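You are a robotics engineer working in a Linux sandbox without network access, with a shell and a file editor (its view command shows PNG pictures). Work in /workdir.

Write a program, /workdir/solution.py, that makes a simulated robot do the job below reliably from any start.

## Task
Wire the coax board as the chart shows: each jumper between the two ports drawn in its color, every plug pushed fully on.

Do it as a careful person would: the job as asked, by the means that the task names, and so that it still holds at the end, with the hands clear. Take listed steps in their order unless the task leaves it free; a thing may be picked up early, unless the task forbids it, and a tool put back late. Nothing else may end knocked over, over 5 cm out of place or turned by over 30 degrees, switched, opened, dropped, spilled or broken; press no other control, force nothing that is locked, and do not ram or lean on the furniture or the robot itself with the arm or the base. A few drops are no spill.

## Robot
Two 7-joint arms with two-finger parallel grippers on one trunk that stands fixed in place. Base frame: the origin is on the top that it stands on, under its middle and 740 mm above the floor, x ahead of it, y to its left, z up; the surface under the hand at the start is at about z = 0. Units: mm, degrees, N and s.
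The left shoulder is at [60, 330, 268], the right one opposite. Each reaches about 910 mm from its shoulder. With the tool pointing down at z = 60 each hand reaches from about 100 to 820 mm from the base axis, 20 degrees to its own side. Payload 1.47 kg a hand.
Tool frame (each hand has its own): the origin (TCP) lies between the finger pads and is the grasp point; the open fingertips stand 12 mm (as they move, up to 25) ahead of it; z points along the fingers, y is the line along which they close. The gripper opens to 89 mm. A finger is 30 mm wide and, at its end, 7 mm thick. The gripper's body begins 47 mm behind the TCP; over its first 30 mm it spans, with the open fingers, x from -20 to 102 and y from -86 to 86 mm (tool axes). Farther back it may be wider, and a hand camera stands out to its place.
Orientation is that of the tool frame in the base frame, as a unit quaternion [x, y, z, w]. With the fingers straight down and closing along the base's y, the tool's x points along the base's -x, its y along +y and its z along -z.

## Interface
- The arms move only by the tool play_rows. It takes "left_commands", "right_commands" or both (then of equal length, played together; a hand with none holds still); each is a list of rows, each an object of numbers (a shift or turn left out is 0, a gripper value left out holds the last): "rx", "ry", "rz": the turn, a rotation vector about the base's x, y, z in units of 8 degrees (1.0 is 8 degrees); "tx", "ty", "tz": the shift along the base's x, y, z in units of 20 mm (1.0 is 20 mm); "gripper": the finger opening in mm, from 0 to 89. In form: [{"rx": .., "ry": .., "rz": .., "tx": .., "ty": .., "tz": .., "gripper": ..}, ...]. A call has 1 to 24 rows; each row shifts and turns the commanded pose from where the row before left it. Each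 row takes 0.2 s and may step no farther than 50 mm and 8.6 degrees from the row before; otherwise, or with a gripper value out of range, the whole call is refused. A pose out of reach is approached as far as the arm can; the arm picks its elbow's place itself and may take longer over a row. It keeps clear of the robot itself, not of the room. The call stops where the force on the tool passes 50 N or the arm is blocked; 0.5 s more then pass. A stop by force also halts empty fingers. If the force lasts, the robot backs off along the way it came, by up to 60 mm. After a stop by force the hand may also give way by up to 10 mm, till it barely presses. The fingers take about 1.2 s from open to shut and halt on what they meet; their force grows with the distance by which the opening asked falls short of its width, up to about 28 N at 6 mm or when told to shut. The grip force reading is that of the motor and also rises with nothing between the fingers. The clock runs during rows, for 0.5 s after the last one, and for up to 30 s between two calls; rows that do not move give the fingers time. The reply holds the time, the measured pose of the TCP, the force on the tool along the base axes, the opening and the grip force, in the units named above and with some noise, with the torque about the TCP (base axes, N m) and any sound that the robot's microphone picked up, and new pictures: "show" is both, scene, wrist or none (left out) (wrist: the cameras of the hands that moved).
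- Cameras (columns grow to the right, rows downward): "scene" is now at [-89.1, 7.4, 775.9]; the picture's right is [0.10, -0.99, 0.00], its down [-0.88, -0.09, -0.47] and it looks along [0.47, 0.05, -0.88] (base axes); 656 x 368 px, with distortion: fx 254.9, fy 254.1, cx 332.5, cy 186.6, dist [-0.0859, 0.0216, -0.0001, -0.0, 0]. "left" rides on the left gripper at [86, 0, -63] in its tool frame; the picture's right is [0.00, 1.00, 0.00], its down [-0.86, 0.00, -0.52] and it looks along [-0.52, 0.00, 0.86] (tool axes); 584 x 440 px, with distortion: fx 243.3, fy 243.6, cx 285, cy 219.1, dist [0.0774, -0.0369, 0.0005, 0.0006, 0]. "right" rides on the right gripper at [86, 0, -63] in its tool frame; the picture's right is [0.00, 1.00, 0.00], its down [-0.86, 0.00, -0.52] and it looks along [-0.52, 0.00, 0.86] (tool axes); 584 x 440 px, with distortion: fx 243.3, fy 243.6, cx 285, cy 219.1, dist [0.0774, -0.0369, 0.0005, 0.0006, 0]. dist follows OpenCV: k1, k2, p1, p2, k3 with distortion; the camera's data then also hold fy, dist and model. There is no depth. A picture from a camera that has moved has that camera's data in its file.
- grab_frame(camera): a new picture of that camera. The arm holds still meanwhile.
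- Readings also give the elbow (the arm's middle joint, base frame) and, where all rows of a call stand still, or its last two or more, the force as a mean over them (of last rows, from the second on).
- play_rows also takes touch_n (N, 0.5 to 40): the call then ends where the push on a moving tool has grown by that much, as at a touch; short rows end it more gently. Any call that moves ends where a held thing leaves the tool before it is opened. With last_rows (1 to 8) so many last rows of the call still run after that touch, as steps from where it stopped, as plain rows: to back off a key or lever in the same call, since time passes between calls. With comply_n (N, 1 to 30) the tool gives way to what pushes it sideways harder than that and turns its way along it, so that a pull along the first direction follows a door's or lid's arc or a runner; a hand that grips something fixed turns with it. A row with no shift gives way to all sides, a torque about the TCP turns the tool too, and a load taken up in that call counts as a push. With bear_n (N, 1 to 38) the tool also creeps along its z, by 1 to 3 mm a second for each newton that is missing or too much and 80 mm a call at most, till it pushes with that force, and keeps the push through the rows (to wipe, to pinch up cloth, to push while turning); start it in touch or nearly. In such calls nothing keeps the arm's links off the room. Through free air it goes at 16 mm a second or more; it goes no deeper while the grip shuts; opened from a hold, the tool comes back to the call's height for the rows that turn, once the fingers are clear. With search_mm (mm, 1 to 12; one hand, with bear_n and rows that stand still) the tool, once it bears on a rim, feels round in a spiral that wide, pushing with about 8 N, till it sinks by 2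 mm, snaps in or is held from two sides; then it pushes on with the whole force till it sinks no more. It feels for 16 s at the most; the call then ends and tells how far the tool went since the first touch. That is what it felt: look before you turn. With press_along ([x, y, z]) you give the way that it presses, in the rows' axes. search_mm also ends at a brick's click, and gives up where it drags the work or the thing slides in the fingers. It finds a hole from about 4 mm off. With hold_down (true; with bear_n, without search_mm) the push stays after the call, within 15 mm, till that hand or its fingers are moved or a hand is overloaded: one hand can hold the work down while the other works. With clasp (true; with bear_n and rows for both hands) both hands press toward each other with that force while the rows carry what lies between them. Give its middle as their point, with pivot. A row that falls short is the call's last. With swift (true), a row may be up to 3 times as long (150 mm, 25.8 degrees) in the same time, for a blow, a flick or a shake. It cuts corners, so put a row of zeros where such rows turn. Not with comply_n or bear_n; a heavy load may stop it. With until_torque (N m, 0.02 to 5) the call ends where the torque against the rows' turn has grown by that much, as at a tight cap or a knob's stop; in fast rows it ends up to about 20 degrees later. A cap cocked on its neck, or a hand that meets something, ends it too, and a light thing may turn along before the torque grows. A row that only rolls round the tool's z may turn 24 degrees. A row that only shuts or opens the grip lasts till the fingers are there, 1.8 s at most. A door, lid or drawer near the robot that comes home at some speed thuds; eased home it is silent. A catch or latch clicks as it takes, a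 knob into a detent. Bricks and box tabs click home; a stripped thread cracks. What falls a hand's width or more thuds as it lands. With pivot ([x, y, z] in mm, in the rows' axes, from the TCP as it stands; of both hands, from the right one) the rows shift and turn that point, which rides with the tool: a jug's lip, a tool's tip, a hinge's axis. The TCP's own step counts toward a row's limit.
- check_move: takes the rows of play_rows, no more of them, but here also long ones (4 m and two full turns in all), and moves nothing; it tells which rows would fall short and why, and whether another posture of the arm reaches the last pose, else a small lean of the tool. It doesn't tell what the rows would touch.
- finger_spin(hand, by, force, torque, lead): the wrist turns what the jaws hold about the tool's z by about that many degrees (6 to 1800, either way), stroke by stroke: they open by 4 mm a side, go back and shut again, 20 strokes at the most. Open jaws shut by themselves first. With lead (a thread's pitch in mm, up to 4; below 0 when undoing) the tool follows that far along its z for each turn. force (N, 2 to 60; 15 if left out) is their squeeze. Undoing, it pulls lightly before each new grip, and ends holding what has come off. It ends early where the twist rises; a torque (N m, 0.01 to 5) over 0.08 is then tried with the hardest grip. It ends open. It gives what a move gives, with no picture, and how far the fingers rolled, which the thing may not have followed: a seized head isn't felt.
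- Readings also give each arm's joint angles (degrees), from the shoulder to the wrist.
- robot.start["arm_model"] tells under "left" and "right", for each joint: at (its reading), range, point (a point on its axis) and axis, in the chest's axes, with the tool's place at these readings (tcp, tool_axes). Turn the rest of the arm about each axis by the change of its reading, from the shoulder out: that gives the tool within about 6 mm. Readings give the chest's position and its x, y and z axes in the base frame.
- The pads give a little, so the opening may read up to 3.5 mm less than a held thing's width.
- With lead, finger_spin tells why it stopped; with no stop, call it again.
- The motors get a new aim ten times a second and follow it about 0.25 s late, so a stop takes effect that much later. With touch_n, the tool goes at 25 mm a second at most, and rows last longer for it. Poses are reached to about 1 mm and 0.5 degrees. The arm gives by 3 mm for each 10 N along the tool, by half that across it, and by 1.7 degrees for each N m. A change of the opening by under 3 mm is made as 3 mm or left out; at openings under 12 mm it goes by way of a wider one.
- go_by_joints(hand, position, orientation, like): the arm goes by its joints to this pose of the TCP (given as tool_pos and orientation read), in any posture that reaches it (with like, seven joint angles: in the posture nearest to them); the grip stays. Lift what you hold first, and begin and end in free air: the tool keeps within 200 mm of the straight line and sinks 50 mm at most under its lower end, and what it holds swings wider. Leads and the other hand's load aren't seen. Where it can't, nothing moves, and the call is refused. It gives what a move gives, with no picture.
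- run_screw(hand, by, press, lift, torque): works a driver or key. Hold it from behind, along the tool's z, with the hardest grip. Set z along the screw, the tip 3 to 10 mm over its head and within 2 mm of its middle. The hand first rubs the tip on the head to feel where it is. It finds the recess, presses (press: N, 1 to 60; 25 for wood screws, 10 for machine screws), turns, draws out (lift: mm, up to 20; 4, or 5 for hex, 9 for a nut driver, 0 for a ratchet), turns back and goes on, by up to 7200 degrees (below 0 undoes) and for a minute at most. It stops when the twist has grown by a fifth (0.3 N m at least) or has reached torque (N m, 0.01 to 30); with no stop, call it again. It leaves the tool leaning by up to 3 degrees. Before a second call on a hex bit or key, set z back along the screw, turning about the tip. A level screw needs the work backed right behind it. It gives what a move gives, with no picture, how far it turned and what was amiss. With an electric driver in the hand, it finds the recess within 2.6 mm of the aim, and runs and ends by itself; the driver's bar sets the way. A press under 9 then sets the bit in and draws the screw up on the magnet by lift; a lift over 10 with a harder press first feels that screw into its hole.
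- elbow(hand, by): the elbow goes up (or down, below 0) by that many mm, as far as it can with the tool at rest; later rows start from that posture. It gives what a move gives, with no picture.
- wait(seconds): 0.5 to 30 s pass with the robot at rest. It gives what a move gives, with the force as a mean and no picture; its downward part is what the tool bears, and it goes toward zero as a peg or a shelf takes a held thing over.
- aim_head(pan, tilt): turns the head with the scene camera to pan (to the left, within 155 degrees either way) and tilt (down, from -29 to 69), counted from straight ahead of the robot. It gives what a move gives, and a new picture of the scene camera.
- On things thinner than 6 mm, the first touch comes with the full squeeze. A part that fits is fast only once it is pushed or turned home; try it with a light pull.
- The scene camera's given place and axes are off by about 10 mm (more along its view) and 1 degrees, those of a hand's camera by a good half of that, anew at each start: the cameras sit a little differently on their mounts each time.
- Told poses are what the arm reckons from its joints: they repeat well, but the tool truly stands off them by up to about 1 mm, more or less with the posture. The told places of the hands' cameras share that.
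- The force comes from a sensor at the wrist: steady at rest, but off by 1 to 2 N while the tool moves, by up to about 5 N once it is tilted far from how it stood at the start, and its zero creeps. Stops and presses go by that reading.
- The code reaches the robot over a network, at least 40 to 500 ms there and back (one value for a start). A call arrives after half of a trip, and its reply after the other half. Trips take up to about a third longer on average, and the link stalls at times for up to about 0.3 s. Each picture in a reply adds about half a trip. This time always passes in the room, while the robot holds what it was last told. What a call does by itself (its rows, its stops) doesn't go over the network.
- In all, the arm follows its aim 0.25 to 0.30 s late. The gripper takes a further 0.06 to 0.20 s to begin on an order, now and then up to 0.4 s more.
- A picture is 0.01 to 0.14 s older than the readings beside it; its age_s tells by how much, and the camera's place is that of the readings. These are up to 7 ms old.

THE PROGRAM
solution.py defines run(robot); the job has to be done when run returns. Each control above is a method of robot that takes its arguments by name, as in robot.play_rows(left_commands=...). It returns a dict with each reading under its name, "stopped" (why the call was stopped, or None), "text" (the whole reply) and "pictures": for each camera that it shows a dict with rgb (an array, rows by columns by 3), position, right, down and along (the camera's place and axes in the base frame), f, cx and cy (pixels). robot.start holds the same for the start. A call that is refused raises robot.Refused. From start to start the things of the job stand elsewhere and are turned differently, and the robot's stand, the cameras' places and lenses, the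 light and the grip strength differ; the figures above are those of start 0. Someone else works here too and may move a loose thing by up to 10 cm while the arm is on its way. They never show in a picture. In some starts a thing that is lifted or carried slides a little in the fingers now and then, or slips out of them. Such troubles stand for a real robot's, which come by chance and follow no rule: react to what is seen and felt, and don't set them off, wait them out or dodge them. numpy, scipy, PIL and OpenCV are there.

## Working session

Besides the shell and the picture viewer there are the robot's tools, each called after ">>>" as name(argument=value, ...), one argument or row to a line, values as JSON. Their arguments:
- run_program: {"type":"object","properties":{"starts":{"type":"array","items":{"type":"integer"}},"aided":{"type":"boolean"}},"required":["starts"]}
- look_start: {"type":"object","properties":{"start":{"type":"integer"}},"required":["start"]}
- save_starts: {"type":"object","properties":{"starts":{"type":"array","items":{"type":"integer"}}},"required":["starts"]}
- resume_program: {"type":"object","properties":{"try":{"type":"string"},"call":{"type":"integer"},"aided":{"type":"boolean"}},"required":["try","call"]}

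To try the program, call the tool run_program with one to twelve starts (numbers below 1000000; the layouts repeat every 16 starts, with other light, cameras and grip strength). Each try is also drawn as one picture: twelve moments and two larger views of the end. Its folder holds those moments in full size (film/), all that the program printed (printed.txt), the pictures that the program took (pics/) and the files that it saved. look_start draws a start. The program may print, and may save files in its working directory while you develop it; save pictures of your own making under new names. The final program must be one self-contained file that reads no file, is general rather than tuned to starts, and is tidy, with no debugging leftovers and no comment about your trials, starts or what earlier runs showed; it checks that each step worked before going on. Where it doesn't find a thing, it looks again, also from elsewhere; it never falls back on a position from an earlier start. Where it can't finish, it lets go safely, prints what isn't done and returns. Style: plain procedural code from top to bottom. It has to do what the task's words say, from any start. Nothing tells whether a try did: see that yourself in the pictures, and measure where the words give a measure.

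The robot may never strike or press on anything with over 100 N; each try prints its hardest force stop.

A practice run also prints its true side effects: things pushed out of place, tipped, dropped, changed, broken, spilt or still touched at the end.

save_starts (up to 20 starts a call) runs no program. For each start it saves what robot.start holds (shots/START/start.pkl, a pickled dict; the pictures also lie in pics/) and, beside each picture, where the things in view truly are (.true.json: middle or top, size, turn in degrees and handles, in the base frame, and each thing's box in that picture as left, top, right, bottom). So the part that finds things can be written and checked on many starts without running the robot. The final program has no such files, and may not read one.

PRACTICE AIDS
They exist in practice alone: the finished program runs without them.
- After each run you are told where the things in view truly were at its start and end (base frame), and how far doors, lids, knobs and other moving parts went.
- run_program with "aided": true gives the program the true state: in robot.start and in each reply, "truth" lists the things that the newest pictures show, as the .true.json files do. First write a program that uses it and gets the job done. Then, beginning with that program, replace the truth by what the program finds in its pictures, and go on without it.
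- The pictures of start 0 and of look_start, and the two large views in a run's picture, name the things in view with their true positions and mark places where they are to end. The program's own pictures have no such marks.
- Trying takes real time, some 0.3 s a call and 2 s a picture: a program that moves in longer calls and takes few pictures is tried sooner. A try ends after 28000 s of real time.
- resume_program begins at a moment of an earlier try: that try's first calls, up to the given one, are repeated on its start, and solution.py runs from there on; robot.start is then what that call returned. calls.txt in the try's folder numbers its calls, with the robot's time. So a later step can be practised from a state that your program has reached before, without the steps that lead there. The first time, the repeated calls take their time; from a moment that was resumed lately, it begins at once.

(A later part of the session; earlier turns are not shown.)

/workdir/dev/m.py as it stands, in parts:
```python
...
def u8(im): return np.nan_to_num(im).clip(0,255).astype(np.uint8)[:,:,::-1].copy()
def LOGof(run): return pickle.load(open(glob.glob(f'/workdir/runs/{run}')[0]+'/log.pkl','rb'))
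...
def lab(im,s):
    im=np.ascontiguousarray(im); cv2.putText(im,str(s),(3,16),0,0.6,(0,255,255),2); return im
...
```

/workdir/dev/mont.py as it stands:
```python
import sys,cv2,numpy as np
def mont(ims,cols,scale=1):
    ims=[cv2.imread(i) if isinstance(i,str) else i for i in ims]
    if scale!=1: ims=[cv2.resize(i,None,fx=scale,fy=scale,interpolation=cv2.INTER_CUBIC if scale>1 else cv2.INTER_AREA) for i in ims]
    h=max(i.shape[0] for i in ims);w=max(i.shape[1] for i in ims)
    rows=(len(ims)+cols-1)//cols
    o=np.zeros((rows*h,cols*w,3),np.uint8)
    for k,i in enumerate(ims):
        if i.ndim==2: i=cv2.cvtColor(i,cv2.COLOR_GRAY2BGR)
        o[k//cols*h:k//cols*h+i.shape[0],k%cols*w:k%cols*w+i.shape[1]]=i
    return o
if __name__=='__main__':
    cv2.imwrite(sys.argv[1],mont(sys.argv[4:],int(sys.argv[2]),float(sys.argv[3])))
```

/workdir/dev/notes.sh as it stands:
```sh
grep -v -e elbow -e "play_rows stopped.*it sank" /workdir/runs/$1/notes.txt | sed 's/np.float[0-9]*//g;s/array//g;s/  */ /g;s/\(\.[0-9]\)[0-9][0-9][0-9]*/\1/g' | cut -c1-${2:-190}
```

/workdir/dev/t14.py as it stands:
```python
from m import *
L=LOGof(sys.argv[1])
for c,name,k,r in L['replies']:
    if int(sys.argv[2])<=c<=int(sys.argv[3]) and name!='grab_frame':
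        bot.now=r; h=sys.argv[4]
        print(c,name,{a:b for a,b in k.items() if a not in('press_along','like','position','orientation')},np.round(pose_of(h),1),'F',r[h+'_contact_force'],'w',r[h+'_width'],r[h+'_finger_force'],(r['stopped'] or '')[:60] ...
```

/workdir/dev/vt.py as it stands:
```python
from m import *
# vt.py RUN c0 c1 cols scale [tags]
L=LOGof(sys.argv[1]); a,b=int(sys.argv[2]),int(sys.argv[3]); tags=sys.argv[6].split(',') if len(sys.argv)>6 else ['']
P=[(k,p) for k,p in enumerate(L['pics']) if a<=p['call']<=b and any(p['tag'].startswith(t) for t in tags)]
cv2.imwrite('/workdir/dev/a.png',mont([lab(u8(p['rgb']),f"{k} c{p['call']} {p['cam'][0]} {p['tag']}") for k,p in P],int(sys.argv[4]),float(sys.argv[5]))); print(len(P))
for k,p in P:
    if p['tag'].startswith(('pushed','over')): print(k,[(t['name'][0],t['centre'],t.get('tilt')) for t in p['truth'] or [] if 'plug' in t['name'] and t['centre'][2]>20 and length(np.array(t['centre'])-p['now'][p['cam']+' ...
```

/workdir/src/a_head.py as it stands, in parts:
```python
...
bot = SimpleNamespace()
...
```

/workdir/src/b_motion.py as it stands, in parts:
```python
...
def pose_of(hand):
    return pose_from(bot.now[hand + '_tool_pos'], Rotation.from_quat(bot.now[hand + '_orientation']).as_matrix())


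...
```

```bash
cd /workdir/dev; cat t18.py; python3 t14.py 018_start48 74 86 left; python3 t14.py 018_start48 159 176 right; python3 vt.py 018_start48 75 176 4 0.62 over,pushed,held
```

```text
from m import *
for run in sorted(glob.glob('/workdir/runs/'+sys.argv[1]+'_*')):
    L=pickle.load(open(run+'/log.pkl','rb')); n=int(run.split('start')[1]); P=L['pics']; out=[]; H={}
    first={}
    for t in L['start'].get('truth') or []:
        if 'plug' in t['name'] or 'chart' in t['name']: first.setdefault(t['name'],[]).append(np.array(t['centre']))
    done=set()
    for k,p in enumerate(P):
        v=setup(L,p); h=p['cam']; pose=pose_of(h)
        if p['tag'].startswith('close '): done.add(p['tag'].split()[1])
        for t in p['truth'] or []:
            if t['name'] in first and t['name'].split()[0] not in done and ('chart' in t['name'] or len(first[t['name']])==2):
                d=min(length(c-t['centre']) for c in first[t['name']])
                if d>8: out.append(f"MOVED {t['name']} {d:.0f} c{p['call']}"); done.add(t['name'].split()[0])
        if p['tag'].startswith(('held','over')):
            T=[t for t in p['truth'] if 'plug' in t['name'] and length(t['centre']-pose[:3])<45]
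            if not T: out.append('?'); continue
            c=min((np.array(t['centre']) for t in T),key=lambda c:length(c-pose[:3]))
            e=(c-pose[:3])@axes_of(pose)-(HOLD_MOUTH+19*np.array([-np.sin(np.radians(38)),0,-np.cos(np.radians(38))]))
            if p['tag'].startswith('held'):
                H[h]=e
                if length(e)>2.5: out.append(f"held{k} {e.round(0)}")
            elif length(e-H[h])>2: out.append(f"slid{k} {(e-H[h]).round(0)}")
    print(n,out)
74 play_rows {} [187.3  64.1 275.2  80.3  38.2   0.1] F [-0.1, 0.1, -0.6] w 14.5 28.0  None
75 go_by_joints {'hand': 'left'} [186.9  63.7 275.5  80.4  37.9   0.3] F [0.0, 0.4, -0.1] w 14.5 28.7  None
76 play_rows {} [467.7 345.3 275.8  79.8  38.1  -0.3] F [0.2, 0.1, -0.2] w 14.5 27.7  None
77 play_rows {} [463.1 326.  101.   80.   38.8   0.1] F [0.0, 0.1, -0.3] w 14.5 28.4  None
79 play_rows {} [463.9 323.5  88.   79.7  36.9  -0. ] F [0.2, 0.3, 0.0] w 14.5 28.1  None
80 play_rows {'bear_n': 28, 'search_mm': 5} [463.8 320.5  72.6  80.3  39.1   0.8] F [-0.6, -0.4, 1.1] w 13.9 27.6 stopped in row 3 (left hand): it sank and bears again, or is None
82 play_rows {} [463.7 323.   88.5  79.9  33.8  -0.2] F [0.3, -0.3, -0.3] w 13.9 28.3  None
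83 play_rows {'bear_n': 28, 'search_mm': 9} [466.2 333.   73.1  80.1  40.6   1.2] F [0.3, -0.1, 1.1] w 13.9 27.6 stopped in row 3 (left hand): it sank and bears again, or is snap
85 play_rows {} [466.3 333.   73.1  80.3  40.6   1.3] F [0.3, -0.3, 0.8] w 13.9 27.9  None
86 play_rows {'bear_n': 28, 'search_mm': 5} [466.2 333.   73.1  80.3  40.5   1.3] F [0.1, -0.4, 0.6] w 13.9 27.9 stopped in row 3 (right hand): it sank and bears again, or i snap
159 play_rows {} [ 186.8 -101.5  279.1  -80.    38.5   -0. ] F [0.2, 9.8, 5.9] w 13.9 27.6  None
160 play_rows {} [342.3 165.3 270.7 -80.2  37.6   0.1] F [0.5, -0.1, -0.7] w 13.6 28.1  None
161 play_rows {} [339.4 186.5 102.  -79.8  38.1  -0.4] F [0.8, -0.2, -0.6] w 13.6 26.9  None
163 play_rows {} [339.4 186.4 102.1 -79.8  38.1  -0.4] F [0.6, -0.1, -0.6] w 13.6 27.5  None
164 play_rows {'bear_n': 28, 'search_mm': 5} [339.5 186.4 102.1 -79.8  38.1  -0.4] F [0.6, -0.2, -0.7] w 13.6 27.8 stopped in row 3 (left hand): it sank and bears again, or is snap
166 play_rows {} [339.  187.9  88.5 -79.5  37.2   0.2] F [0.6, -0.4, -0.6] w 13.6 27.2  None
167 play_rows {'bear_n': 28, 'search_mm': 5} [338.5 187.5  78.7 -78.8  39.6   2. ] F [0.5, -0.3, -0.3] w 13.6 27.6 stopped in row 3 (right hand): it sank and bears again, or i None
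169 play_rows {'bear_n': 38, 'search_mm': 1} [338.5 187.5  78.5 -77.6  39.3   2.2] F [0.8, -1.1, 5.4] w 13.6 27.6  None
171 play_rows {} [338.5 187.4  78.4 -77.5  39.4   2.2] F [0.7, 0.0, -0.4] w 24.0 0.2  None
172 play_rows {} [339.5 182.8 105.2 -78.9  25.   -0.1] F [0.7, -0.1, -0.6] w 24.0 0.1  None
173 play_rows {} [339.4 182.8 105.1 -78.9  25.   -0.1] F [0.7, 0.0, -0.7] w 6.0 0.0  None
174 play_rows {'bear_n': 38, 'search_mm': 1} [337.5 177.8  91.1 -78.9  33.7  -1.9] F [1.6, -0.2, 6.7] w 6.0 0.5  None
176 play_rows {} [336.8 177.4  91.  -78.8  33.7  -1.9] F [0.6, -0.3, -0.7] w 28.1 0.1  None
10
20 [('o', [461.0, 311.0, 87.0], 0)]
21 [('o', [461.0, 306.0, 58.0], 6)]
22 [('o', [545.0, 221.0, 88.0], 2)]
42 [('w', [398.0, 252.0, 85.0], 0)]
43 [('w', [337.0, 197.0, 87.0], 19)]
44 [('w', [337.0, 199.0, 64.0], 17)]
45 [('w', [336.0, 199.0, 64.0], 18)]
46 [('w', [336.0, 202.0, 63.0], 27)]
```

```bash
cd /workdir/dev; python3 t18.py 018 2>&1 | tail -13; python3 t14.py 018_start48 150 160 left;python3 t14.py 018_start48 150 160 right; python3 t14.py 018_start48 66 76 left; python3 t14.py 018_start48 282 300 left;  python3 t14.py 018_start48 282 300 right
```

```text
48 ['held19 [-6.  0.  5.]', 'held41 [-1. -0.  3.]', 'slid43 [-2.  0.  2.]', 'slid48 [-7. -0.  1.]', 'slid53 [ 1. -0. -5.]', 'held187 [-3. -0.  2.]']
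49 []
53 []
54 ['MOVED red coax plug 38 c146']
55 ['held37 [ 1. -0. -2.]']
57 ['MOVED green coax plug 65 c122']
58 []
59 ['MOVED blue coax plug 42 c55']
60 []
61 ['slid57 [-2. -1.  0.]']
62 []
63 []
150 play_rows {} [166.1  38.7 230.5 119.9  15.   -0.3] F [0.3, -0.1, 0.0] w 88.7 0.1  None
152 play_rows {} [265.1  25.8 236.3  47.7  29.7   0.1] F [-0.1, 0.2, 0.2] w 45.6 0.1  None
153 play_rows {} [262.8 -60.3 156.1 -25.8  29.6  -1.6] F [-0.3, -0.1, 0.1] w 45.6 0.1  None
155 play_rows {} [213.8 -36.8 131.8 -26.1  29.6  -1.5] F [0.1, -0.3, 0.2] w 45.6 0.1  None
156 play_rows {} [213.6 -36.9 131.6 -26.1  29.6  -1.5] F [0.1, -0.1, 0.3] w 14.5 28.3  None
158 play_rows {} [201.6   8.1 222.7  20.9  33.1  -0.9] F [-0.2, 0.1, 0.1] w 14.5 28.0  None
159 play_rows {} [185.5  61.8 269.8  80.2  35.9   0.4] F [0.6, -9.8, -6.5] w 14.5 27.7  None
160 play_rows {} [405.7 284.1 280.2  79.5  40.1  -0.6] F [0.1, 0.0, 0.3] w 14.5 27.8  None
150 play_rows {} [183.9 -82.4 382.3 -80.3  25.1   0. ] F [0.6, -0.1, -0.7] w 14.5 28.0  None
152 play_rows {} [183.9 -82.4 382.3 -80.3  25.1  -0.2] F [0.6, -0.1, -0.8] w 14.5 27.6  None
153 play_rows {} [183.9 -82.4 382.3 -80.3  25.1  -0.2] F [0.7, 0.0, -0.7] w 14.5 28.1  None
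155 play_rows {} [183.9 -82.4 382.3 -80.3  25.1  -0.2] F [0.6, -0.1, -1.0] w 14.5 27.6  None
156 play_rows {} [183.9 -82.4 382.3 -80.3  25.1   0. ] F [0.8, -0.1, -0.8] w 14.5 27.5  None
158 play_rows {} [185.9 -91.4 335.6 -79.8  30.6   0.1] F [0.8, 0.0, -0.8] w 14.5 27.8  None
159 play_rows {} [ 186.8 -101.5  279.1  -80.    38.5   -0. ] F [0.2, 9.8, 5.9] w 13.9 27.6  None
160 play_rows {} [342.3 165.3 270.7 -80.2  37.6   0.1] F [0.5, -0.1, -0.7] w 13.6 28.1  None
67 play_rows {} [171.9  63.7 212.8  89.9  15.1  -0.3] F [0.1, 0.4, -0.2] w 88.4 0.0  None
69 play_rows {} [221.   23.5 149.9  44.9  38.3  -8.2] F [-0.1, 0.2, 0.2] w 46.1 0.1  None
71 play_rows {} [184.9 -19.  123.5  44.7  39.7  -8.5] F [0.3, 0.1, -0.2] w 46.1 0.1  None
72 play_rows {} [185.3 -18.8 123.5  44.7  39.7  -8.6] F [0.3, 0.1, 0.0] w 14.5 27.7  None
74 play_rows {} [187.3  64.1 275.2  80.3  38.2   0.1] F [-0.1, 0.1, -0.6] w 14.5 28.0  None
75 go_by_joints {'hand': 'left'} [186.9  63.7 275.5  80.4  37.9   0.3] F [0.0, 0.4, -0.1] w 14.5 28.7  None
76 play_rows {} [467.7 345.3 275.8  79.8  38.1  -0.3] F [0.2, 0.1, -0.2] w 14.5 27.7  None
282 play_rows {} [209.5 -37.2 122.6  76.3  36.9  -5.4] F [0.0, -0.5, 0.5] w 45.6 0.1  None
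283 play_rows {} [209.6 -37.1 122.5  76.5  37.   -5.4] F [0.1, -0.5, 0.3] w 14.8 28.1  None
285 play_rows {} [186.6  64.7 274.9  80.   38.2  -0.1] F [-0.2, -0.5, 0.3] w 14.8 28.4  None
286 play_rows {} [202.1  76.7 275.1 -10.5  34.1  -0.1] F [-0.2, 0.1, 0.0] w 14.8 27.6  None
287 play_rows {} [ 216.7   89.7  275.  -100.6   29.9   -0.2] F [-0.2, -0.1, -0.2] w 14.8 27.4  None
288 play_rows {} [230.9 102.1 275.1 171.4  26.4   0.1] F [-0.3, -0.9, -0.3] w 14.8 27.7 stopped in row 19 (right hand): the held thing left the tool None
289 play_rows {} [231.2 102.3 274.6 171.6  26.3   0.1] F [0.0, -0.9, -0.3] w 14.8 28.0  None
290 play_rows {} [231.2 102.3 274.6 171.6  26.3   0.1] F [-0.2, -0.9, -0.2] w 14.8 27.8  None
291 play_rows {} [231.2 102.3 274.6 171.6  26.3   0.1] F [-0.2, -0.9, -0.3] w 14.8 28.1  None
292 go_by_joints {'hand': 'right'} [231.2 102.3 274.6 171.6  26.3   0.1] F [-0.2, -0.8, -0.3] w 14.8 28.2  None
293 play_rows {} [232.6  37.5 470.7 172.4   0.5  -0. ] F [-0.4, -0.2, -0.2] w 14.8 27.5  None
294 play_rows {} [ 223.6   32.9  469.9 -100.3    8.9   -0.1] F [-0.5, -0.4, -0.3] w 14.8 28.3  None
295 play_rows {} [213.3  27.5 470.1 -14.1  17.9   0.1] F [-0.5, -0.6, 0.3] w 14.8 28.0  None
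296 play_rows {} [204.7  24.8 392.4  55.2  25.1  -0.1] F [-0.3, -0.5, 0.2] w 14.8 28.0  None
297 play_rows {} [204.8  24.8 392.5  55.2  25.1  -0.1] F [-0.3, -0.5, 0.2] w 14.8 27.8  None
298 play_rows {} [204.8  24.8 392.5  55.2  25.1  -0.1] F [-0.3, -0.4, 0.2] w 14.8 28.0  None
299 wait {'seconds': 2.5} [204.8  24.7 392.5  55.2  25.1  -0.1] F [-0.4, -0.3, 0.3] w 14.8 27.7  None
282 play_rows {} [182.9 -82.7 384.4 -79.4  25.    0.1] F [1.0, -0.8, -1.0] w 13.9 27.5  None
283 play_rows {} [182.9 -82.7 384.4 -79.4  25.    0.1] F [1.1, -0.7, -0.9] w 13.9 28.6  None
285 play_rows {} [ 187.4 -103.3  275.7  -80.5   37.6   -0. ] F [1.1, -0.7, -0.4] w 13.9 27.6  None
286 play_rows {} [216.4 -84.6 275.3 -80.3  34.1   0.1] F [1.1, -0.9, -0.6] w 13.9 28.1  None
287 play_rows {} [244.9 -66.  276.  -80.1  29.8   0. ] F [0.9, -0.9, -0.9] w 13.9 27.7  None
288 play_rows {} [274.1 -47.4 275.8 -79.8  26.   -0.1] F [1.4, -0.8, -0.6] w 0.0 22.7 stopped in row 19 (right hand): the held thing left the tool None
289 play_rows {} [274.  -47.5 275.6 -79.8  26.   -0.1] F [1.2, -0.8, -0.5] w 28.1 0.0  None
290 play_rows {} [ 338.  -160.9  460.3  -29.8    0.2   -0.1] F [1.4, -0.6, -0.5] w 28.1 0.0  None
291 play_rows {} [ 369.7 -217.4  419.7   69.9   -0.3   -0. ] F [1.1, -0.7, -0.5] w 28.1 0.0  None
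292 go_by_joints {'hand': 'right'} [ 369.8 -217.6  419.4   70.    -0.4   -0. ] F [1.3, -0.9, -0.5] w 28.1 0.1  None
293 play_rows {} [ 369.6 -217.9  419.6   70.    -0.4   -0. ] F [1.3, -0.9, -0.5] w 28.1 0.1  None
294 play_rows {} [ 369.7 -217.8  419.6   70.    -0.4   -0. ] F [1.2, -0.9, -0.6] w 28.1 0.1  None
295 play_rows {} [ 369.7 -217.9  419.6   70.    -0.4   -0. ] F [1.4, -0.9, -0.6] w 28.1 0.1  None
296 play_rows {} [ 369.7 -217.8  419.6   70.    -0.4   -0. ] F [1.2, -0.8, -0.6] w 28.1 0.1  None
297 play_rows {} [ 296.4 -150.3  334.3   12.4   15.     0.1] F [1.3, -0.9, -0.5] w 88.7 0.1  None
298 play_rows {} [223.9 -83.3 248.7 -45.1  29.7  -0.3] F [1.1, -0.9, -0.4] w 88.7 0.1  None
299 wait {'seconds': 2.5} [223.7 -83.  248.7 -45.1  29.7  -0.3] F [1.1, -0.8, -0.3] w 88.7 0.1  None
```

View /workdir/dev/a.png

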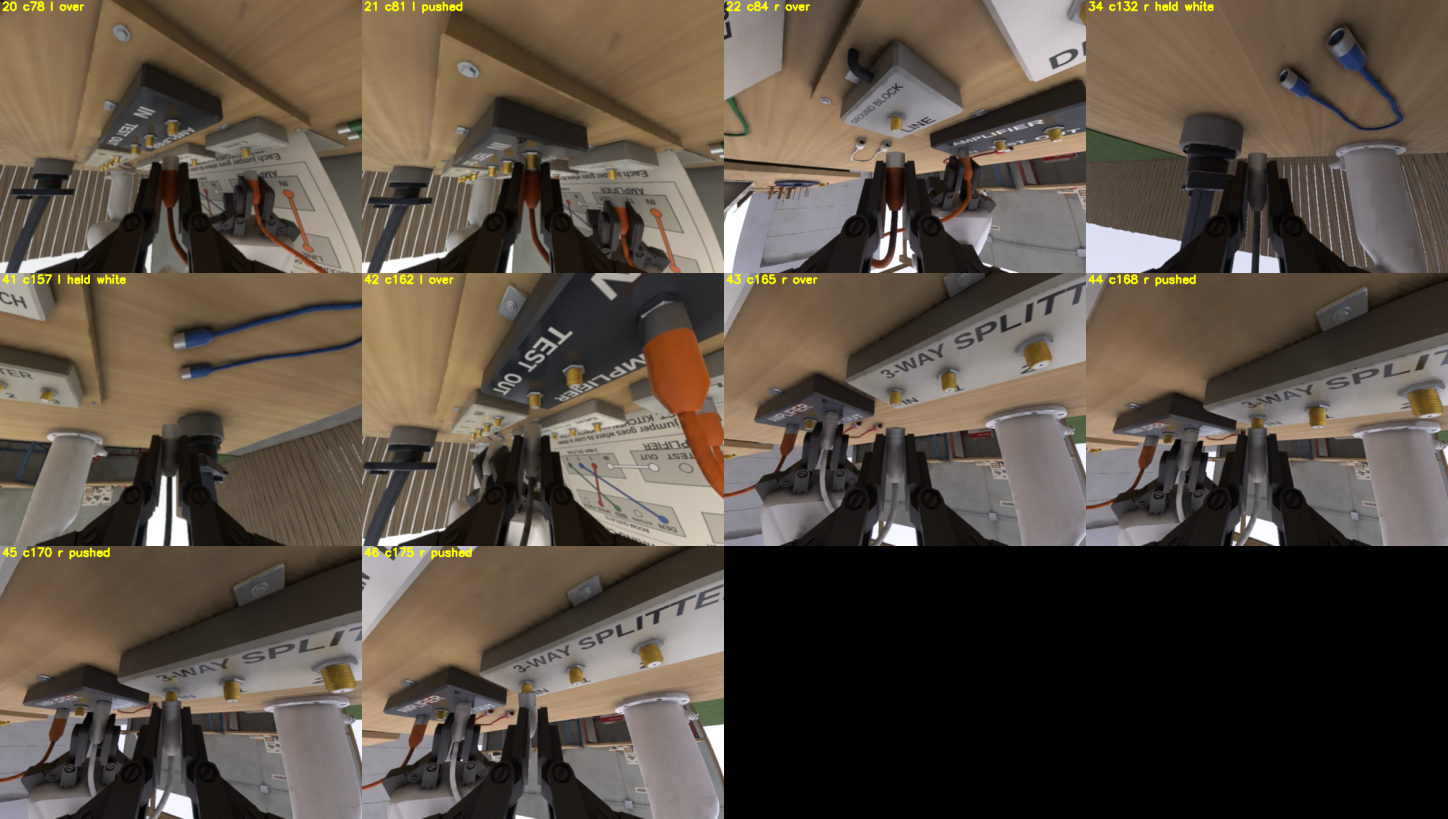

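```bash
cd /workdir/dev; python3 vt.py 018_start48 284 440 5 0.5 hang1,survey,close,held | head -3; python3 t14.py 018_start48 395 403 left; python3 - <<'E'
from m import *
L=LOGof('018_start48')
for p in L['pics']:
    if 284<=p['call']<=420:
        T=[t['centre'] for t in p['truth'] or [] if 'red coax plug' in t['name']]
        if T: print(p['call'],p['cam'],T)
E
```

```text
28
396 play_rows {} [199.  -12.1 393.7  54.9  25.   -0.2] F [-0.7, 0.4, 0.3] w 14.8 28.3  None
397 play_rows {} [183.7  43.6 383.1  79.9  24.9  -0.2] F [-0.4, 0.7, -0.1] w 14.8 28.1  None
398 play_rows {} [215.1 -71.2 228.6  47.9   7.   -0. ] F [-0.3, 0.7, 0.3] w 14.8 28.2  None
399 play_rows {} [ 227.3 -114.9   47.2   34.4   -0.1    0.2] F [-0.5, 0.5, 0.1] w 14.8 27.9  None
400 play_rows {} [ 227.3 -114.9   47.2   34.4   -0.1    0.2] F [-0.4, 0.5, 0.1] w 27.5 0.0  None
401 play_rows {} [ 227.3 -115.3  177.1   34.4   -0.     0.1] F [-0.6, 0.3, -0.4] w 27.5 0.0  None
402 play_rows {} [224.6 182.1 460.1  34.4  -0.    0.1] F [-0.3, 0.4, -0.3] w 27.5 0.0  None
403 play_rows {} [225.  615.8 419.8 110.    0.1   0.2] F [-0.4, 0.4, -0.2] w 27.5 0.2  None
284 left [[210.0, -43.0, 107.0], [182.0, -79.0, 369.0]]
300 right [[204.0, 23.0, 376.0], [249.0, 115.0, 315.0]]
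302 right [[203.0, 23.0, 376.0], [249.0, 115.0, 315.0]]
306 right [[204.0, 23.0, 376.0], [250.0, 115.0, 315.0]]
308 right [[204.0, 23.0, 376.0], [249.0, 115.0, 315.0]]
312 right [[204.0, 23.0, 376.0], [249.0, 115.0, 315.0]]
314 right [[204.0, 23.0, 376.0], [250.0, 115.0, 315.0]]
318 right [[204.0, 23.0, 376.0], [250.0, 115.0, 315.0]]
320 right [[204.0, 23.0, 376.0], [250.0, 115.0, 315.0]]
324 right [[204.0, 23.0, 376.0], [249.0, 115.0, 315.0]]
326 right [[204.0, 23.0, 376.0], [250.0, 115.0, 315.0]]
329 right [[204.0, 23.0, 376.0], [250.0, 115.0, 315.0]]
331 right [[204.0, 23.0, 376.0], [250.0, 115.0, 315.0]]
336 right [[198.0, 15.0, 378.0], [201.0, 118.0, 317.0]]
338 right [[198.0, 15.0, 378.0], [201.0, 118.0, 317.0]]
341 right [[198.0, 15.0, 378.0], [201.0, 118.0, 317.0]]
343 right [[198.0, 15.0, 378.0], [201.0, 118.0, 317.0]]
346 right [[198.0, 15.0, 378.0], [201.0, 118.0, 317.0]]
348 right [[198.0, 15.0, 378.0], [201.0, 118.0, 317.0]]
351 right [[198.0, 15.0, 378.0], [201.0, 118.0, 317.0]]
353 right [[198.0, 15.0, 378.0], [201.0, 118.0, 317.0]]
356 right [[198.0, 15.0, 378.0], [201.0, 118.0, 317.0]]
358 right [[197.0, 15.0, 378.0], [201.0, 118.0, 317.0]]
361 right [[198.0, 15.0, 378.0], [201.0, 118.0, 317.0]]
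363 right [[198.0, 15.0, 378.0], [201.0, 118.0, 317.0]]
368 right [[198.0, -14.0, 377.0], [244.0, 79.0, 317.0]]
370 right [[198.0, -14.0, 377.0], [244.0, 79.0, 317.0]]
373 right [[198.0, -14.0, 377.0], [244.0, 79.0, 317.0]]
375 right [[198.0, -14.0, 377.0], [244.0, 79.0, 317.0]]
378 right [[198.0, -14.0, 377.0], [244.0, 79.0, 317.0]]
380 right [[198.0, -14.0, 377.0], [244.0, 79.0, 317.0]]
383 right [[198.0, -14.0, 377.0], [244.0, 79.0, 317.0]]
385 right [[198.0, -14.0, 377.0], [244.0, 79.0, 317.0]]
388 right [[198.0, -14.0, 377.0], [244.0, 79.0, 317.0]]
390 right [[198.0, -14.0, 377.0], [244.0, 79.0, 317.0]]
393 right [[198.0, -14.0, 377.0], [244.0, 79.0, 317.0]]
395 right [[198.0, -14.0, 377.0], [244.0, 79.0, 317.0]]
406 left [[665.0, 386.0, 245.0], [672.0, 436.0, 313.0]]
411 right [[296.0, 683.0, 316.0], [237.0, 694.0, 378.0]]
416 left [[435.0, 115.0, 246.0], [453.0, 161.0, 309.0]]
419 left [[580.0, 483.0, 244.0], [538.0, 514.0, 310.0]]
```

View /workdir/dev/a.png

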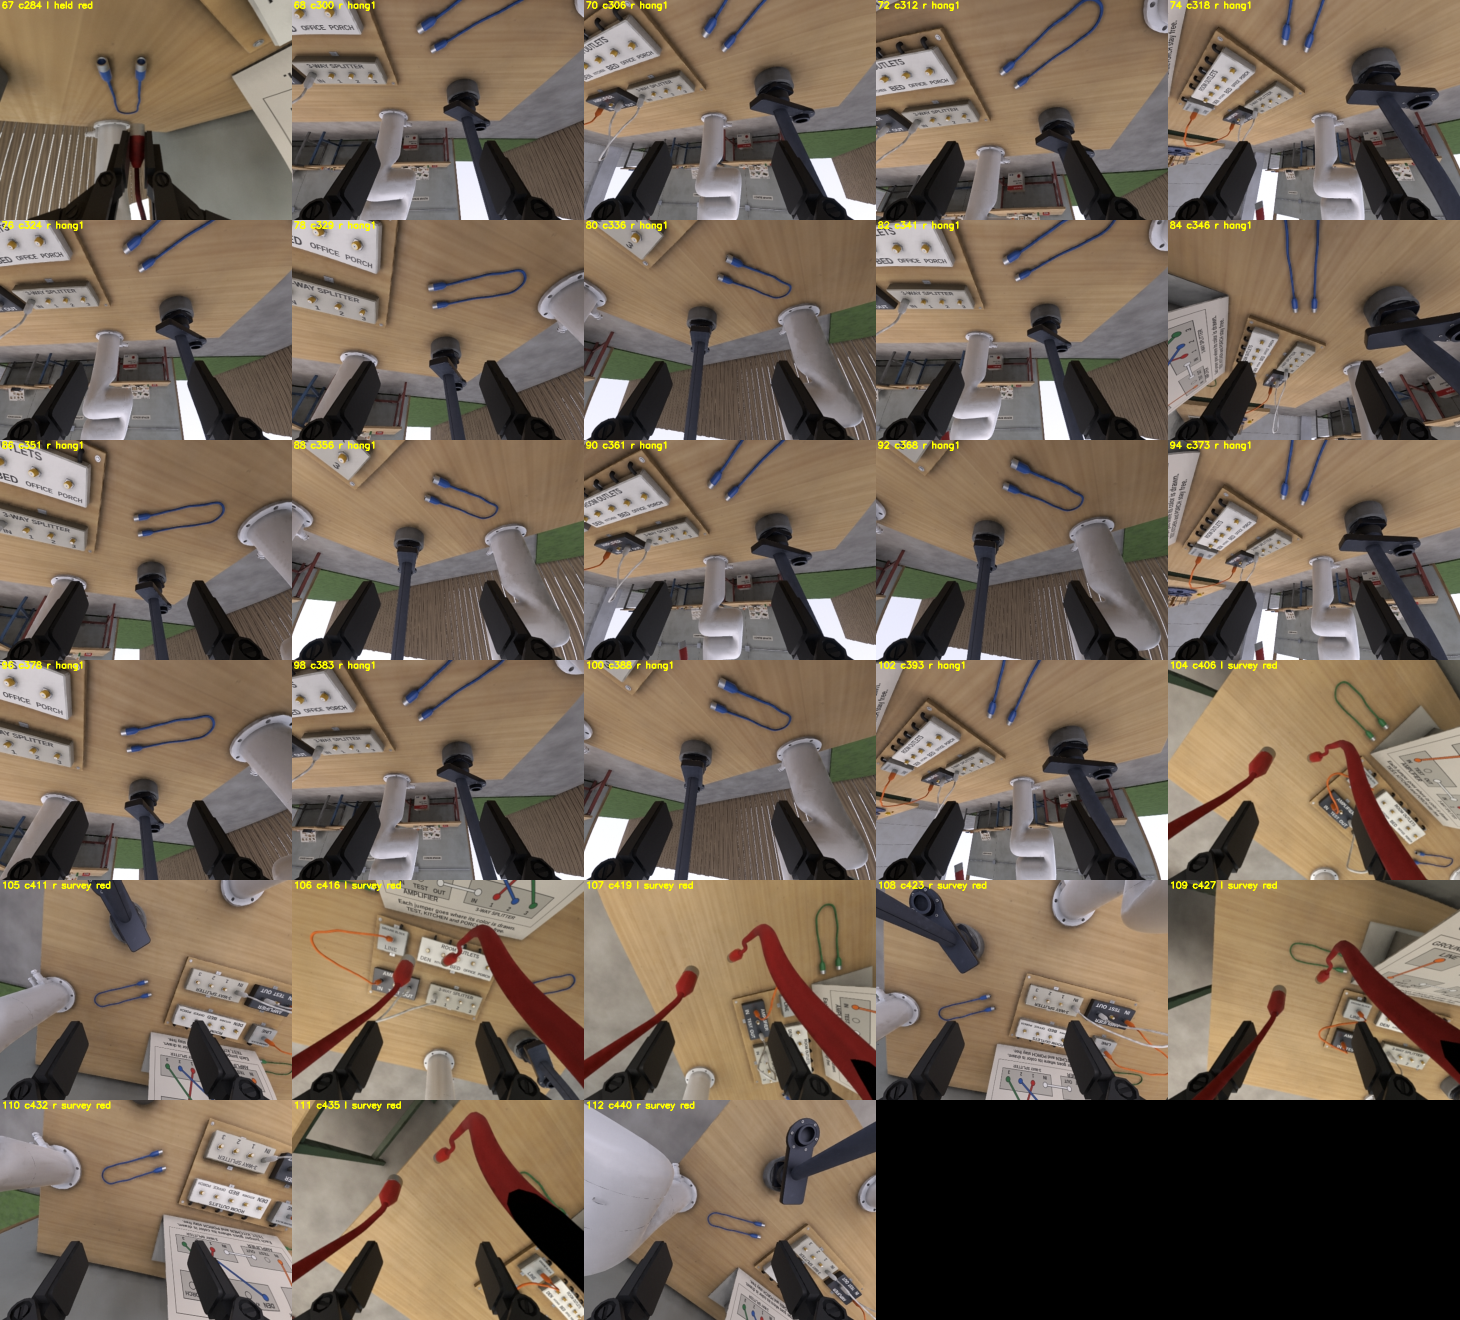

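```bash
cd /workdir/dev; cat t19.py; cat m.py; python3 - <<'E'
from m import *
L=LOGof('018_start48')
print(L['start']['arm_model']['left']['range'])
for c,name,k,r in L['replies']:
    if c in (53,57,67,72,74,77,156,159,161,269,279,283,285,286,287,288):
        bot.now=r; print(c,np.round(pose_of('left')),np.round(r['left_joint angles']),'|',np.round(pose_of('right')),np.round(r['right_joint angles']))
E
sh notes.sh 018_start48 220 | grep -A3 "^\[283"
```

```text
exec(open("m.py").read())
import traceback as _tb
W=SimpleNamespace(rng=1); import os; os.environ['WHY']='1'
exec(open('mock_extra.py').read().split('cable_above=')[0])
def note(*a): print(*a)
def travel(*a,**k): raise SystemExit
L=LOGof(sys.argv[1]); c=int(sys.argv[2])
p=[p for p in L['pics'] if p['call']<=c][-1]; setup(L,p); bot.attempt=0; bot.random=np.random.default_rng(0)
np.set_printoptions(precision=0)
bot.now=[r for r in L['replies'] if r[0]<=c and r[1]!='grab_frame'][-1][3]
for h in HANDS: print(h,pose_of(h),np.array(bot.now[h+'_joint angles']))
print(bot.board,bot.chart,bot.seated)
if len(sys.argv)>3:
  def f(): exec(sys.argv[3])
  try: f()
  except Trouble as t: print(t)
import sys,glob,pickle,time; sys.path.insert(0,'/workdir/dev')
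exec(''.join(open(f).read() for f in sorted(glob.glob('/workdir/src/[a-y]_*.py'))))
from cam import pics,load
from mont import mont
np.set_printoptions(precision=2,suppress=True,linewidth=170)
def u8(im): return np.nan_to_num(im).clip(0,255).astype(np.uint8)[:,:,::-1].copy()
def LOGof(run): return pickle.load(open(glob.glob(f'/workdir/runs/{run}')[0]+'/log.pkl','rb'))
def setup(L,p):
    st=L['start']; bot.arms={h:build_arm(st,h) for h in HANDS} if 'arm_model' in st else None; bot.head=st['pictures']['scene']['position'] if 'scene' in st.get('pictures',{}) else (-95,30,775)
    bot.now=p['now']; bot.loose=[]
    for a,b in p['state'].items(): setattr(bot,a,b)
    if 'seated' in p['state']: bot.plugged=dict.fromkeys(bot.seated,True); bot.wiring=dict(orange=[6,12],white=[3,4],red=[2,8],blue=[1,11],green=[0,9])
    for h in (bot.held or {}).values():
        if h and not hasattr(h,'along'): h.along=18
    return view_of(p,bot.fix.get(p['cam'],np.zeros(6)))
def lab(im,s):
    im=np.ascontiguousarray(im); cv2.putText(im,str(s),(3,16),0,0.6,(0,255,255),2); return im
def draw_plug(im,v,plug,sc=1,col=(255,0,255)):
    for u in project(v,outline(v,plug)[0]): cv2.circle(im,tuple(np.round((u+.5)*sc).astype(int).tolist()),1,col,-1)
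def crop(v,plug,half=30,sc=4):
    im=cv2.resize(u8(v.rgb),None,fx=sc,fy=sc,interpolation=cv2.INTER_CUBIC); draw_plug(im,v,plug,sc)
    u=project(v,plug.mouth+22*plug.axis)*sc; r=int(half*v.f/length(v.place-plug.mouth)*sc)
    return cv2.resize(cv2.getRectSubPix(im,(2*r,2*r),tuple(map(float,u))),(300,300),interpolation=cv2.INTER_AREA)
[[-175.0, 175.0], [-116.0, 118.0], [-175.0, 175.0], [-3.0, 181.0], [-175.0, 175.0], [-95.0, 178.0], [-175.0, 175.0]]
[283 837s] took 14.8 28.1
[285 840s] ports [ 300.28 158.05 74.37 -145. 37.82 0. ] [371.8 37.41 74.94 -80. 38.15 0. ]
[288 850s] play_rows stopped: stopped in row 19 (right hand): the held thing left the tool; the commanded pose is now the measured one heard: None
[288 854s] TROUBLE red jumper the arm was stopped: stopped in row 19 (right hand): the held thing left the tool; the commanded pose is now the measured one ['go_on', 'wire', 'carry_to_ports', 'travel']Traceback (most recent call last):
  File "<stdin>", line 6, in <module>
  File "<string>", line 165, in pose_of
KeyError: 'left_tool_pos'
```

```bash
cd /workdir/dev; sh notes.sh 018_start49 220 | grep -B7 -A6 TROUBLE; echo; sh notes.sh 018_start55 240 | grep -B6 -A3 TROUBLE; echo;  sh notes.sh 018_start61 220 | grep -B7 -A8 TROUBLE
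```

```text
[79 217s] push left 28 5 [379.83 389.78 39.56] [49.26 39.17 -0.18] 14.8 snap [0.5, 0.6, -6.8]
c
[82 224s] push right 28 5 [252.05 402.81 38.46] [-64.46 39.18 0.16] 14.8 snap [0.4, -0.8, -7.0]
[103 276s] close white [(([339.2 , 493. , 7.13]), ([ 0.49, 0.87, -0.01]), (0.91), (0.95)), (([297.27, 516.43, 7.34]), ([ 0.49, 0.87, -0.04]), (0.87), (0.94))]
[105 281s] pregrasp 18 60.7 0 [0.41 0.15 0. ] 0.9 0.9 ((0.0), ([ 0., -0., 0.]))
[108 291s] picked 2.9 16.0 27.8
[109 291s] play_rows stopped: None heard: thud
[114 317s] TROUBLE white jumper the jumper slipped from the hand ['go_on', 'wire', 'take_hanging', 'hang_views']
[128 363s] close white [(([336.18, 491.26, 8.75]), ([0.69, 0.73, 0.03]), (0.79), (0.86)), (([298.01, 513.5 , 8.85]), ([0.67, 0.75, 0.04]), (0.78), (0.82))]
[131 374s] pregrasp 18 48.2 20 [ 0.58 1.94 -0. ] 0.8 0.9 ((0.0), ([ 0., -0., 0.]))
[134 380s] picked 0.0 14.8 27.7
[144 415s] hang right [ 316.35 -118.64 72.68] [331. -35.1 375.9 -99.83 -25.42 0.05] [(([ 304.89, -119.61, 67.96]), ([ 0.04, -0.11, 0.99]), (0.73), (0.84))]
[144 415s] near -80 2.2
[146 418s] hang3 [ 0.04 0.08 -0.09] [ 0.05 -0.11 0.99] -0.3 0.6

[143 389s] took 14.5 28.2
[145 392s] ports [254.65 318.58 74.25 65. 37.96 0. ] [256.68 220.25 74.47 -50. 37.92 0. ]
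[150 408s] push left 28 5 [251.36 310.94 38.86] [65.15 38.42 0.16] 14.1 snap [0.4, 0.2, -6.8]
c
[153 414s] push right 28 5 [252.12 225.58 39.7 ] [-50.22 37.92 -0.52] 14.1 snap [0.4, -0.1, -6.7]
[158 423s] play_rows stopped: stopped in row 7 (left hand): the arm was blocked; the commanded pose is now the measured one heard: None
[158 425s] TROUBLE white jumper the arm was stopped: stopped in row 7 (left hand): the arm was blocked; the commanded pose is now the measured one ['go_on', 'wire', 'free_hands', 'park', 'reach', 'travel']
[160 426s] play_rows stopped: stopped in row 5 (left hand): the force on the tool passed its limit at 62 N (the readings are from after the stop); the commanded pose is now the measured one heard: None
[160 428s] TROUBLE white jumper the arm was stopped: stopped in row 5 (left hand): the force on the tool passed its limit at 62 N (the readings are from after the stop); the commanded pose is now the measured one ['go_on', 'free_hands', 'pa
[161 428s] play_rows stopped: stopped in row 6 (left hand): the force on the tool passed its limit at 53 N (the readings are from after the stop); the commanded pose is now the measured one heard: pop, thud
[161 430s] TROUBLE white jumper the arm was stopped: stopped in row 6 (left hand): the force on the tool passed its limit at 53 N (the readings are from after the stop); the commanded pose is now the measured one ['go_on', 'free_hands', 'pa
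[171 455s] close red [(([138.1 , 477.74, 6.9 ]), ([-0.17, 0.98, -0.05]), (0.95), (0.93)), (([185.25, 482.54, 6.3 ]), ([-0.12, 0.99, -0.03]), (0.89), (0.9))]
[173 459s] pregrasp 18 99.5 35 [ 0.15 -0.77 -0. ] 0.8 1.0 ((0.0), ([ 0., 0., -0.]))
[176 464s] picked 0.1 14.7 28.1

[209 566s] ports [433.97 147.79 74.88 50. 37.93 0. ] [304.22 175.58 74.23 -65. 38.11 0. ]
[214 594s] push left 28 5 [429.8 142.3 42.99] [48.91 36.97 -0.49] 14.3 None [-0.1, 0.2, -3.2]
[216 602s] push left 38 1 [429.79 142.27 40.1 ] [50.19 37.05 0.91] 14.3 snap [0.4, -0.3, -2.8]
[220 612s] push right 28 5 [301.18 182.63 43.9 ] [-63.05 39.34 2.29] 13.5 None [-0.2, -1.5, -3.5]
[222 630s] push right 38 1 [301.13 182.62 43.14] [-61.87 39.62 2.26] 13.5 None [0.3, 0.0, -0.9]
c
[227 639s] push right 38 1 [310.21 173.89 65.21] [-62.39 27.85 0.19] 3.6 None [1.9, -0.1, -3.4]
[228 639s] TROUBLE red jumper the plug does not go on splitter 1 ['go_on', 'wire', 'push_on']
[239 671s] play_rows stopped: None heard: pop
[243 687s] ports [432.53 148.71 74.88 65. 37.93 0. ] [304.39 175.2 74.49 -65. 38. 0. ]
[248 702s] push left 28 5 [429.65 142.25 39.79] [64.76 38.63 0.6 ] 14.0 snap [0.5, 0.4, -6.0]
c
[251 708s] push right 28 5 [301.64 181.62 39.25] [-64.65 39.04 -0.38] 13.5 snap [0.8, -1.1, -7.9]
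[266 744s] close blue [(([372.59, -56.48, 7.97]), ([ 0.37, -0.93, 0.02]), (1.0), (1.0)), (([416.97, -38.41, 8.02]), ([ 0.37, -0.93, 0.04]), (1.0), (1.0))]
[268 748s] pregrasp 18 111.7 0 [-0.08 -0.03 0. ] 0.9 0.9 ((0.0), ([-0., -0., 0.]))
[271 753s] picked 0.3 14.8 27.9
```

```bash
cd /workdir/dev; python3 - <<'E'
from m import *
np.set_printoptions(precision=0)
L=LOGof('018_start48')
for c,name,k,r in L['replies']:
    if c in (57,66,72,74,77,156,159,161,269,278,283,285,286,287,288) and name!='grab_frame':
        bot.now=r; print(c,np.round(pose_of('left')),np.round(r['left_joint angles']),'|',np.round(pose_of('right')),np.round(r['right_joint angles']))
E
python3 t14.py 018_start55 150 165 left; python3 t14.py 018_start55 153 162 right; python3 t14.py 018_start49 105 114 left; python3 t14.py 018_start61 217 232 right; python3 - <<'E'
from m import *
ims=[]
for run,a,b,tags in (('018_start49',100,131,('close w','pregrasp')),('018_start55',146,172,('over','survey')),('018_start61',217,232,('over','pushed'))):
    L=LOGof(run)
    for k,p in enumerate(L['pics']):
        if a<=p['call']<=b and p['tag'].startswith(tags):
            ims.append(lab(u8(p['rgb']),f"{run[-2:]} c{p['call']} {p['cam'][0]} {p['tag']}"))
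            if run[-2:]=='61': print(p['call'],[(t['centre'],t.get('tilt')) for t in p['truth'] if 'red coax plug' in t['name']])
cv2.imwrite('a.png',mont(ims,4,.62))
E
```

```text
57 [ 188.   69.  424. -100.  -25.   -0.] [ 24. -50.  12. 129.  32.  91. -65.] | [165. -28. 121. -51.  42.  -1.] [ 28. -21.  20. 162.  65.  56.  50.]
72 [185. -19. 124.  45.  40.  -9.] [-10. -30.  62. 156.  82.  65.  41.] | [183. -83. 384. -80.  25.   0.] [ 14. -57.  15. 137.  37.  92. 107.]
74 [187.  64. 275.  80.  38.   0.] [ -1. -70.  26. 160.  62.  90.  87.] | [ 187. -103.  275.  -80.   38.    0.] [ 16. -69.   9. 164.  47.  80.  94.]
77 [463. 326. 101.  80.  39.   0.] [ 30.  18. -50. 127.  49.  74.  31.] | [545. 214. 102. -95.  38.  -0.] [ 20.  48.  32.  88.  10.  22. 123.]
156 [214. -37. 132. -26.  30.  -2.] [ 38.  13.  21. 118.  13.  74.  28.] | [184. -82. 382. -80.  25.   0.] [ 44. -54.   2. 139.  22.  80. 124.]
159 [186.  62. 270.  80.  36.   0.] [ 23. -62.  16. 161.  50.  71.  99.] | [ 187. -102.  279.  -80.   39.   -0.] [ 43. -69.  -8. 166.  29.  66. 111.]
161 [399. 262. 102.  80.  38.   0.] [ 10.  -1. -19. 145.  43.  59.  41.] | [339. 186. 102. -80.  38.  -0.] [ 50.  22.   8. 119.  66.  24.  78.]
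269 [187.  66. 419.  80.  25.  -0.] [ 46. -49.   1. 131.  21.  82. 127.] | [158.  -1. 102.  29.  38.   7.] [ 64.  10.  -6. 129.  26.  74.  16.]
278 [185.  57. 240.  80.  30.  -0.] [ 47. -55.   4. 164.  33.  55. 114.] | [183. -83. 384. -79.  25.   0.] [ 37. -54.   5. 138.  26.  83. 119.]
283 [210. -37. 122.  76.  37.  -5.] [ 78. -14.  -8. 158.  85.  13.  67.] | [183. -83. 384. -79.  25.   0.] [ 37. -54.   5. 138.  26.  83. 119.]
285 [187.  65. 275.  80.  38.  -0.] [ 49. -62.  -4. 165.  32.  57. 113.] | [ 187. -103.  276.  -81.   38.   -0.] [ 36. -68.  -3. 166.  33.  68. 107.]
286 [202.  77. 275. -10.  34.  -0.] [ 77. -16. -29. 126.  14.  96.  39.] | [216. -85. 275. -80.  34.   0.] [ 37. -56.  -0. 160.  33.  64. 105.]
287 [ 217.   90.  275. -101.   30.   -0.] [ 95. -18. -22. 125. -19.  99. -23.] | [245. -66. 276. -80.  30.   0.] [ 37. -46.   2. 153.  32.  61. 105.]
288 [231. 102. 275. 171.  26.   0.] [108. -60. -24. 153. -47.  84. -89.] | [274. -47. 276. -80.  26.  -0.] [ 37. -36.   3. 146.  29.  59. 107.]
150 play_rows {'bear_n': 28, 'search_mm': 5} [254.5 317.5  73.3  65.1  38.4   0.2] F [0.2, -0.1, 0.6] w 14.1 28.1 stopped in row 3 (left hand): it sank and bears again, or is snap
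152 play_rows {} [254.5 317.4  73.4  65.1  38.4   0.2] F [0.0, 0.0, 0.7] w 14.1 28.2  None
153 play_rows {'bear_n': 28, 'search_mm': 5} [254.5 317.4  73.4  65.1  38.4   0.2] F [-0.1, 0.0, 0.6] w 14.1 27.5 stopped in row 3 (right hand): it sank and bears again, or i snap
154 play_rows {} [254.5 317.4  73.3  65.1  38.4   0.2] F [0.2, 0.0, 0.7] w 28.3 0.0  None
155 play_rows {} [271.1 355.1 186.1  65.   39.4   0.4] F [-0.7, -3.1, -4.3] w 28.3 0.0  None
156 play_rows {} [271.3 355.2 186.2  65.   39.4   0.4] F [-0.7, -3.1, -4.2] w 28.3 0.0  None
157 play_rows {} [271.3 355.2 186.3  65.   39.4   0.4] F [-0.7, -3.0, -4.1] w 28.3 0.1  None
158 play_rows {} [257.5 326.1 207.9  68.4  40.7  10.4] F [0.0, 0.6, -0.9] w 28.3 0.1 stopped in row 7 (left hand): the arm was blocked; the comma None
159 go_by_joints {'hand': 'left'} [257.6 326.5 207.7  68.4  41.2  10.3] F [0.1, -0.5, -1.0] w 28.3 0.1  None
160 play_rows {} [242.4 346.8 214.2  72.2  46.6  14. ] F [0.8, -2.4, -3.8] w 28.3 0.0 stopped in row 5 (left hand): the force on the tool passed i None
161 play_rows {} [254.9 330.6 233.1  76.   44.7  15.8] F [18.3, 10.2, 16.0] w 28.3 0.5 stopped in row 6 (left hand): the force on the tool passed i pop, thud
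162 play_rows {} [359.4 392.  414.8  76.5  -0.    1.3] F [0.5, -0.1, 0.4] w 28.3 0.1  None
163 play_rows {} [224.8 615.9 420.3 110.    0.1  -0.2] F [0.3, -0.1, 0.2] w 28.3 0.1  None
164 play_rows {} [225.1 615.7 420.4 110.    0.1  -0.2] F [0.4, -0.3, 0.1] w 28.3 0.2  None
165 play_rows {} [225.1 615.7 420.4 110.    0.1  -0.2] F [0.4, -0.2, 0.2] w 28.3 0.1  None
153 play_rows {'bear_n': 28, 'search_mm': 5} [256.8 220.4  74.2 -50.2  37.9  -0.5] F [0.0, 0.6, 1.6] w 14.1 28.1 stopped in row 3 (right hand): it sank and bears again, or i snap
154 play_rows {} [256.8 220.4  74.2 -50.1  37.9  -0.5] F [0.0, 0.9, 1.0] w 14.1 27.9  None
155 play_rows {} [256.8 220.4  74.2 -50.1  37.8  -0.5] F [0.0, 0.6, 1.4] w 14.1 27.4  None
156 play_rows {} [256.8 220.4  74.2 -50.1  37.8  -0.5] F [-0.1, 0.9, 1.3] w 28.3 0.0  None
157 play_rows {} [284.7 188.1 189.7 -50.1  37.8  -0.4] F [0.0, 0.8, 1.1] w 28.3 0.1  None
158 play_rows {} [284.7 188.  189.5 -50.2  37.8  -0.5] F [-0.3, 1.2, 0.8] w 28.3 0.1 stopped in row 7 (left hand): the arm was blocked; the comma None
159 go_by_joints {'hand': 'left'} [284.6 188.  189.4 -50.2  37.8  -0.5] F [-0.4, 0.9, 1.0] w 28.3 0.0  None
160 play_rows {} [284.3 188.3 189.3 -50.1  37.8  -0.5] F [-0.2, 1.1, 0.3] w 28.3 0.1 stopped in row 5 (left hand): the force on the tool passed i None
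161 play_rows {} [284.2 188.2 189.4 -50.1  38.   -0.4] F [-0.5, 0.9, 0.7] w 28.3 0.0 stopped in row 6 (left hand): the force on the tool passed i pop, thud
162 play_rows {} [284.4 188.3 189.3 -50.1  37.8  -0.5] F [-0.2, 0.9, 0.9] w 28.3 0.0  None
106 play_rows {} [339.1 491.9  46.2  60.6   0.2   0.1] F [-0.2, -0.7, 0.8] w 23.8 0.0  None
107 play_rows {'touch_n': 10} [339.7 492.2  29.1  61.1  -0.1  -0.2] F [0.0, -2.9, 7.2] w 24.6 1.5  None
108 play_rows {} [338.4 493.3  30.4  61.2  -0.1   0.1] F [-4.3, 0.4, 10.1] w 16.0 27.8  None
109 play_rows {} [339.2 492.1 392.7  61.2  -0.1  -0.1] F [-0.1, 0.0, -0.2] w 0.0 19.9  thud
110 play_rows {} [329.8 223.6 469.7  53.   -1.   -0.3] F [-0.1, 0.4, 0.1] w 0.0 19.9  None
111 play_rows {} [325.4  86.9 470.  -31.  -14.7   0. ] F [-0.1, 0.1, 0.0] w 0.0 20.0  None
112 play_rows {} [ 321.9  -22.3  400.  -100.3  -24.8    0.4] F [-0.2, 0.1, 0.3] w 0.0 20.2  None
113 play_rows {} [ 322.3  -22.   400.  -100.2  -24.8    0.3] F [-0.1, 0.0, 0.0] w 0.0 20.6  None
114 wait {'seconds': 2.5} [ 322.3  -22.1  400.  -100.2  -24.8    0.3] F [0.1, 0.2, 0.0] w 0.0 20.3  None
219 play_rows {} [304.6 175.9  88.2 -64.8  37.1   0.4] F [0.1, -0.2, 0.0] w 13.5 27.2  None
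220 play_rows {'bear_n': 28, 'search_mm': 5} [303.6 175.1  78.2 -63.   39.3   2.3] F [-0.2, 0.1, 0.0] w 13.5 27.5 stopped in row 3 (right hand): it sank and bears again, or i None
222 play_rows {'bear_n': 38, 'search_mm': 1} [303.8 175.   77.4 -61.9  39.6   2.3] F [-2.4, -2.0, 6.5] w 13.5 27.3  None
224 play_rows {} [303.7 174.9  77.3 -61.9  39.6   2.3] F [-0.2, -0.1, 0.1] w 23.9 0.0  None
225 play_rows {} [307.5 172.  106.4 -63.1  24.7   0.5] F [0.1, -0.1, -0.1] w 23.9 0.1  None
226 play_rows {} [307.5 171.8 106.4 -63.1  24.7   0.5] F [-0.8, -0.7, -0.1] w 6.5 0.3  None
227 play_rows {'bear_n': 38, 'search_mm': 1} [310.5 173.1 100.4 -62.4  27.8   0.2] F [-0.8, -3.5, 4.6] w 3.6 15.0 stopped in row 3 (right hand): it sank and bears again, or i None
229 play_rows {} [311.1 173.1 100.9 -62.4  27.7  -0. ] F [0.1, -0.2, 0.0] w 28.1 0.0  None
230 play_rows {} [325.1 144.5 220.9 -62.5  27.6   0.3] F [0.0, -0.1, -0.2] w 28.3 0.1  None
231 go_by_joints {'hand': 'right'} [324.7 144.6 220.8 -62.5  27.5   0.1] F [0.0, 0.1, 0.0] w 28.1 0.0  None
232 play_rows {} [ 333.9 -104.1  460.   -62.6    6.1    0.2] F [0.0, -0.2, 0.0] w 28.1 0.0  None
217 [([302.0, 180.0, 87.0], 1), ([430.0, 143.0, 59.0], 0)]
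218 [([302.0, 180.0, 87.0], 1), ([430.0, 143.0, 59.0], 0)]
221 [([302.0, 181.0, 63.0], 3), ([430.0, 143.0, 59.0], 0)]
223 [([302.0, 181.0, 62.0], 3), ([430.0, 143.0, 59.0], 0)]
228 [([303.0, 183.0, 61.0], 6), ([430.0, 143.0, 59.0], 0)]
```

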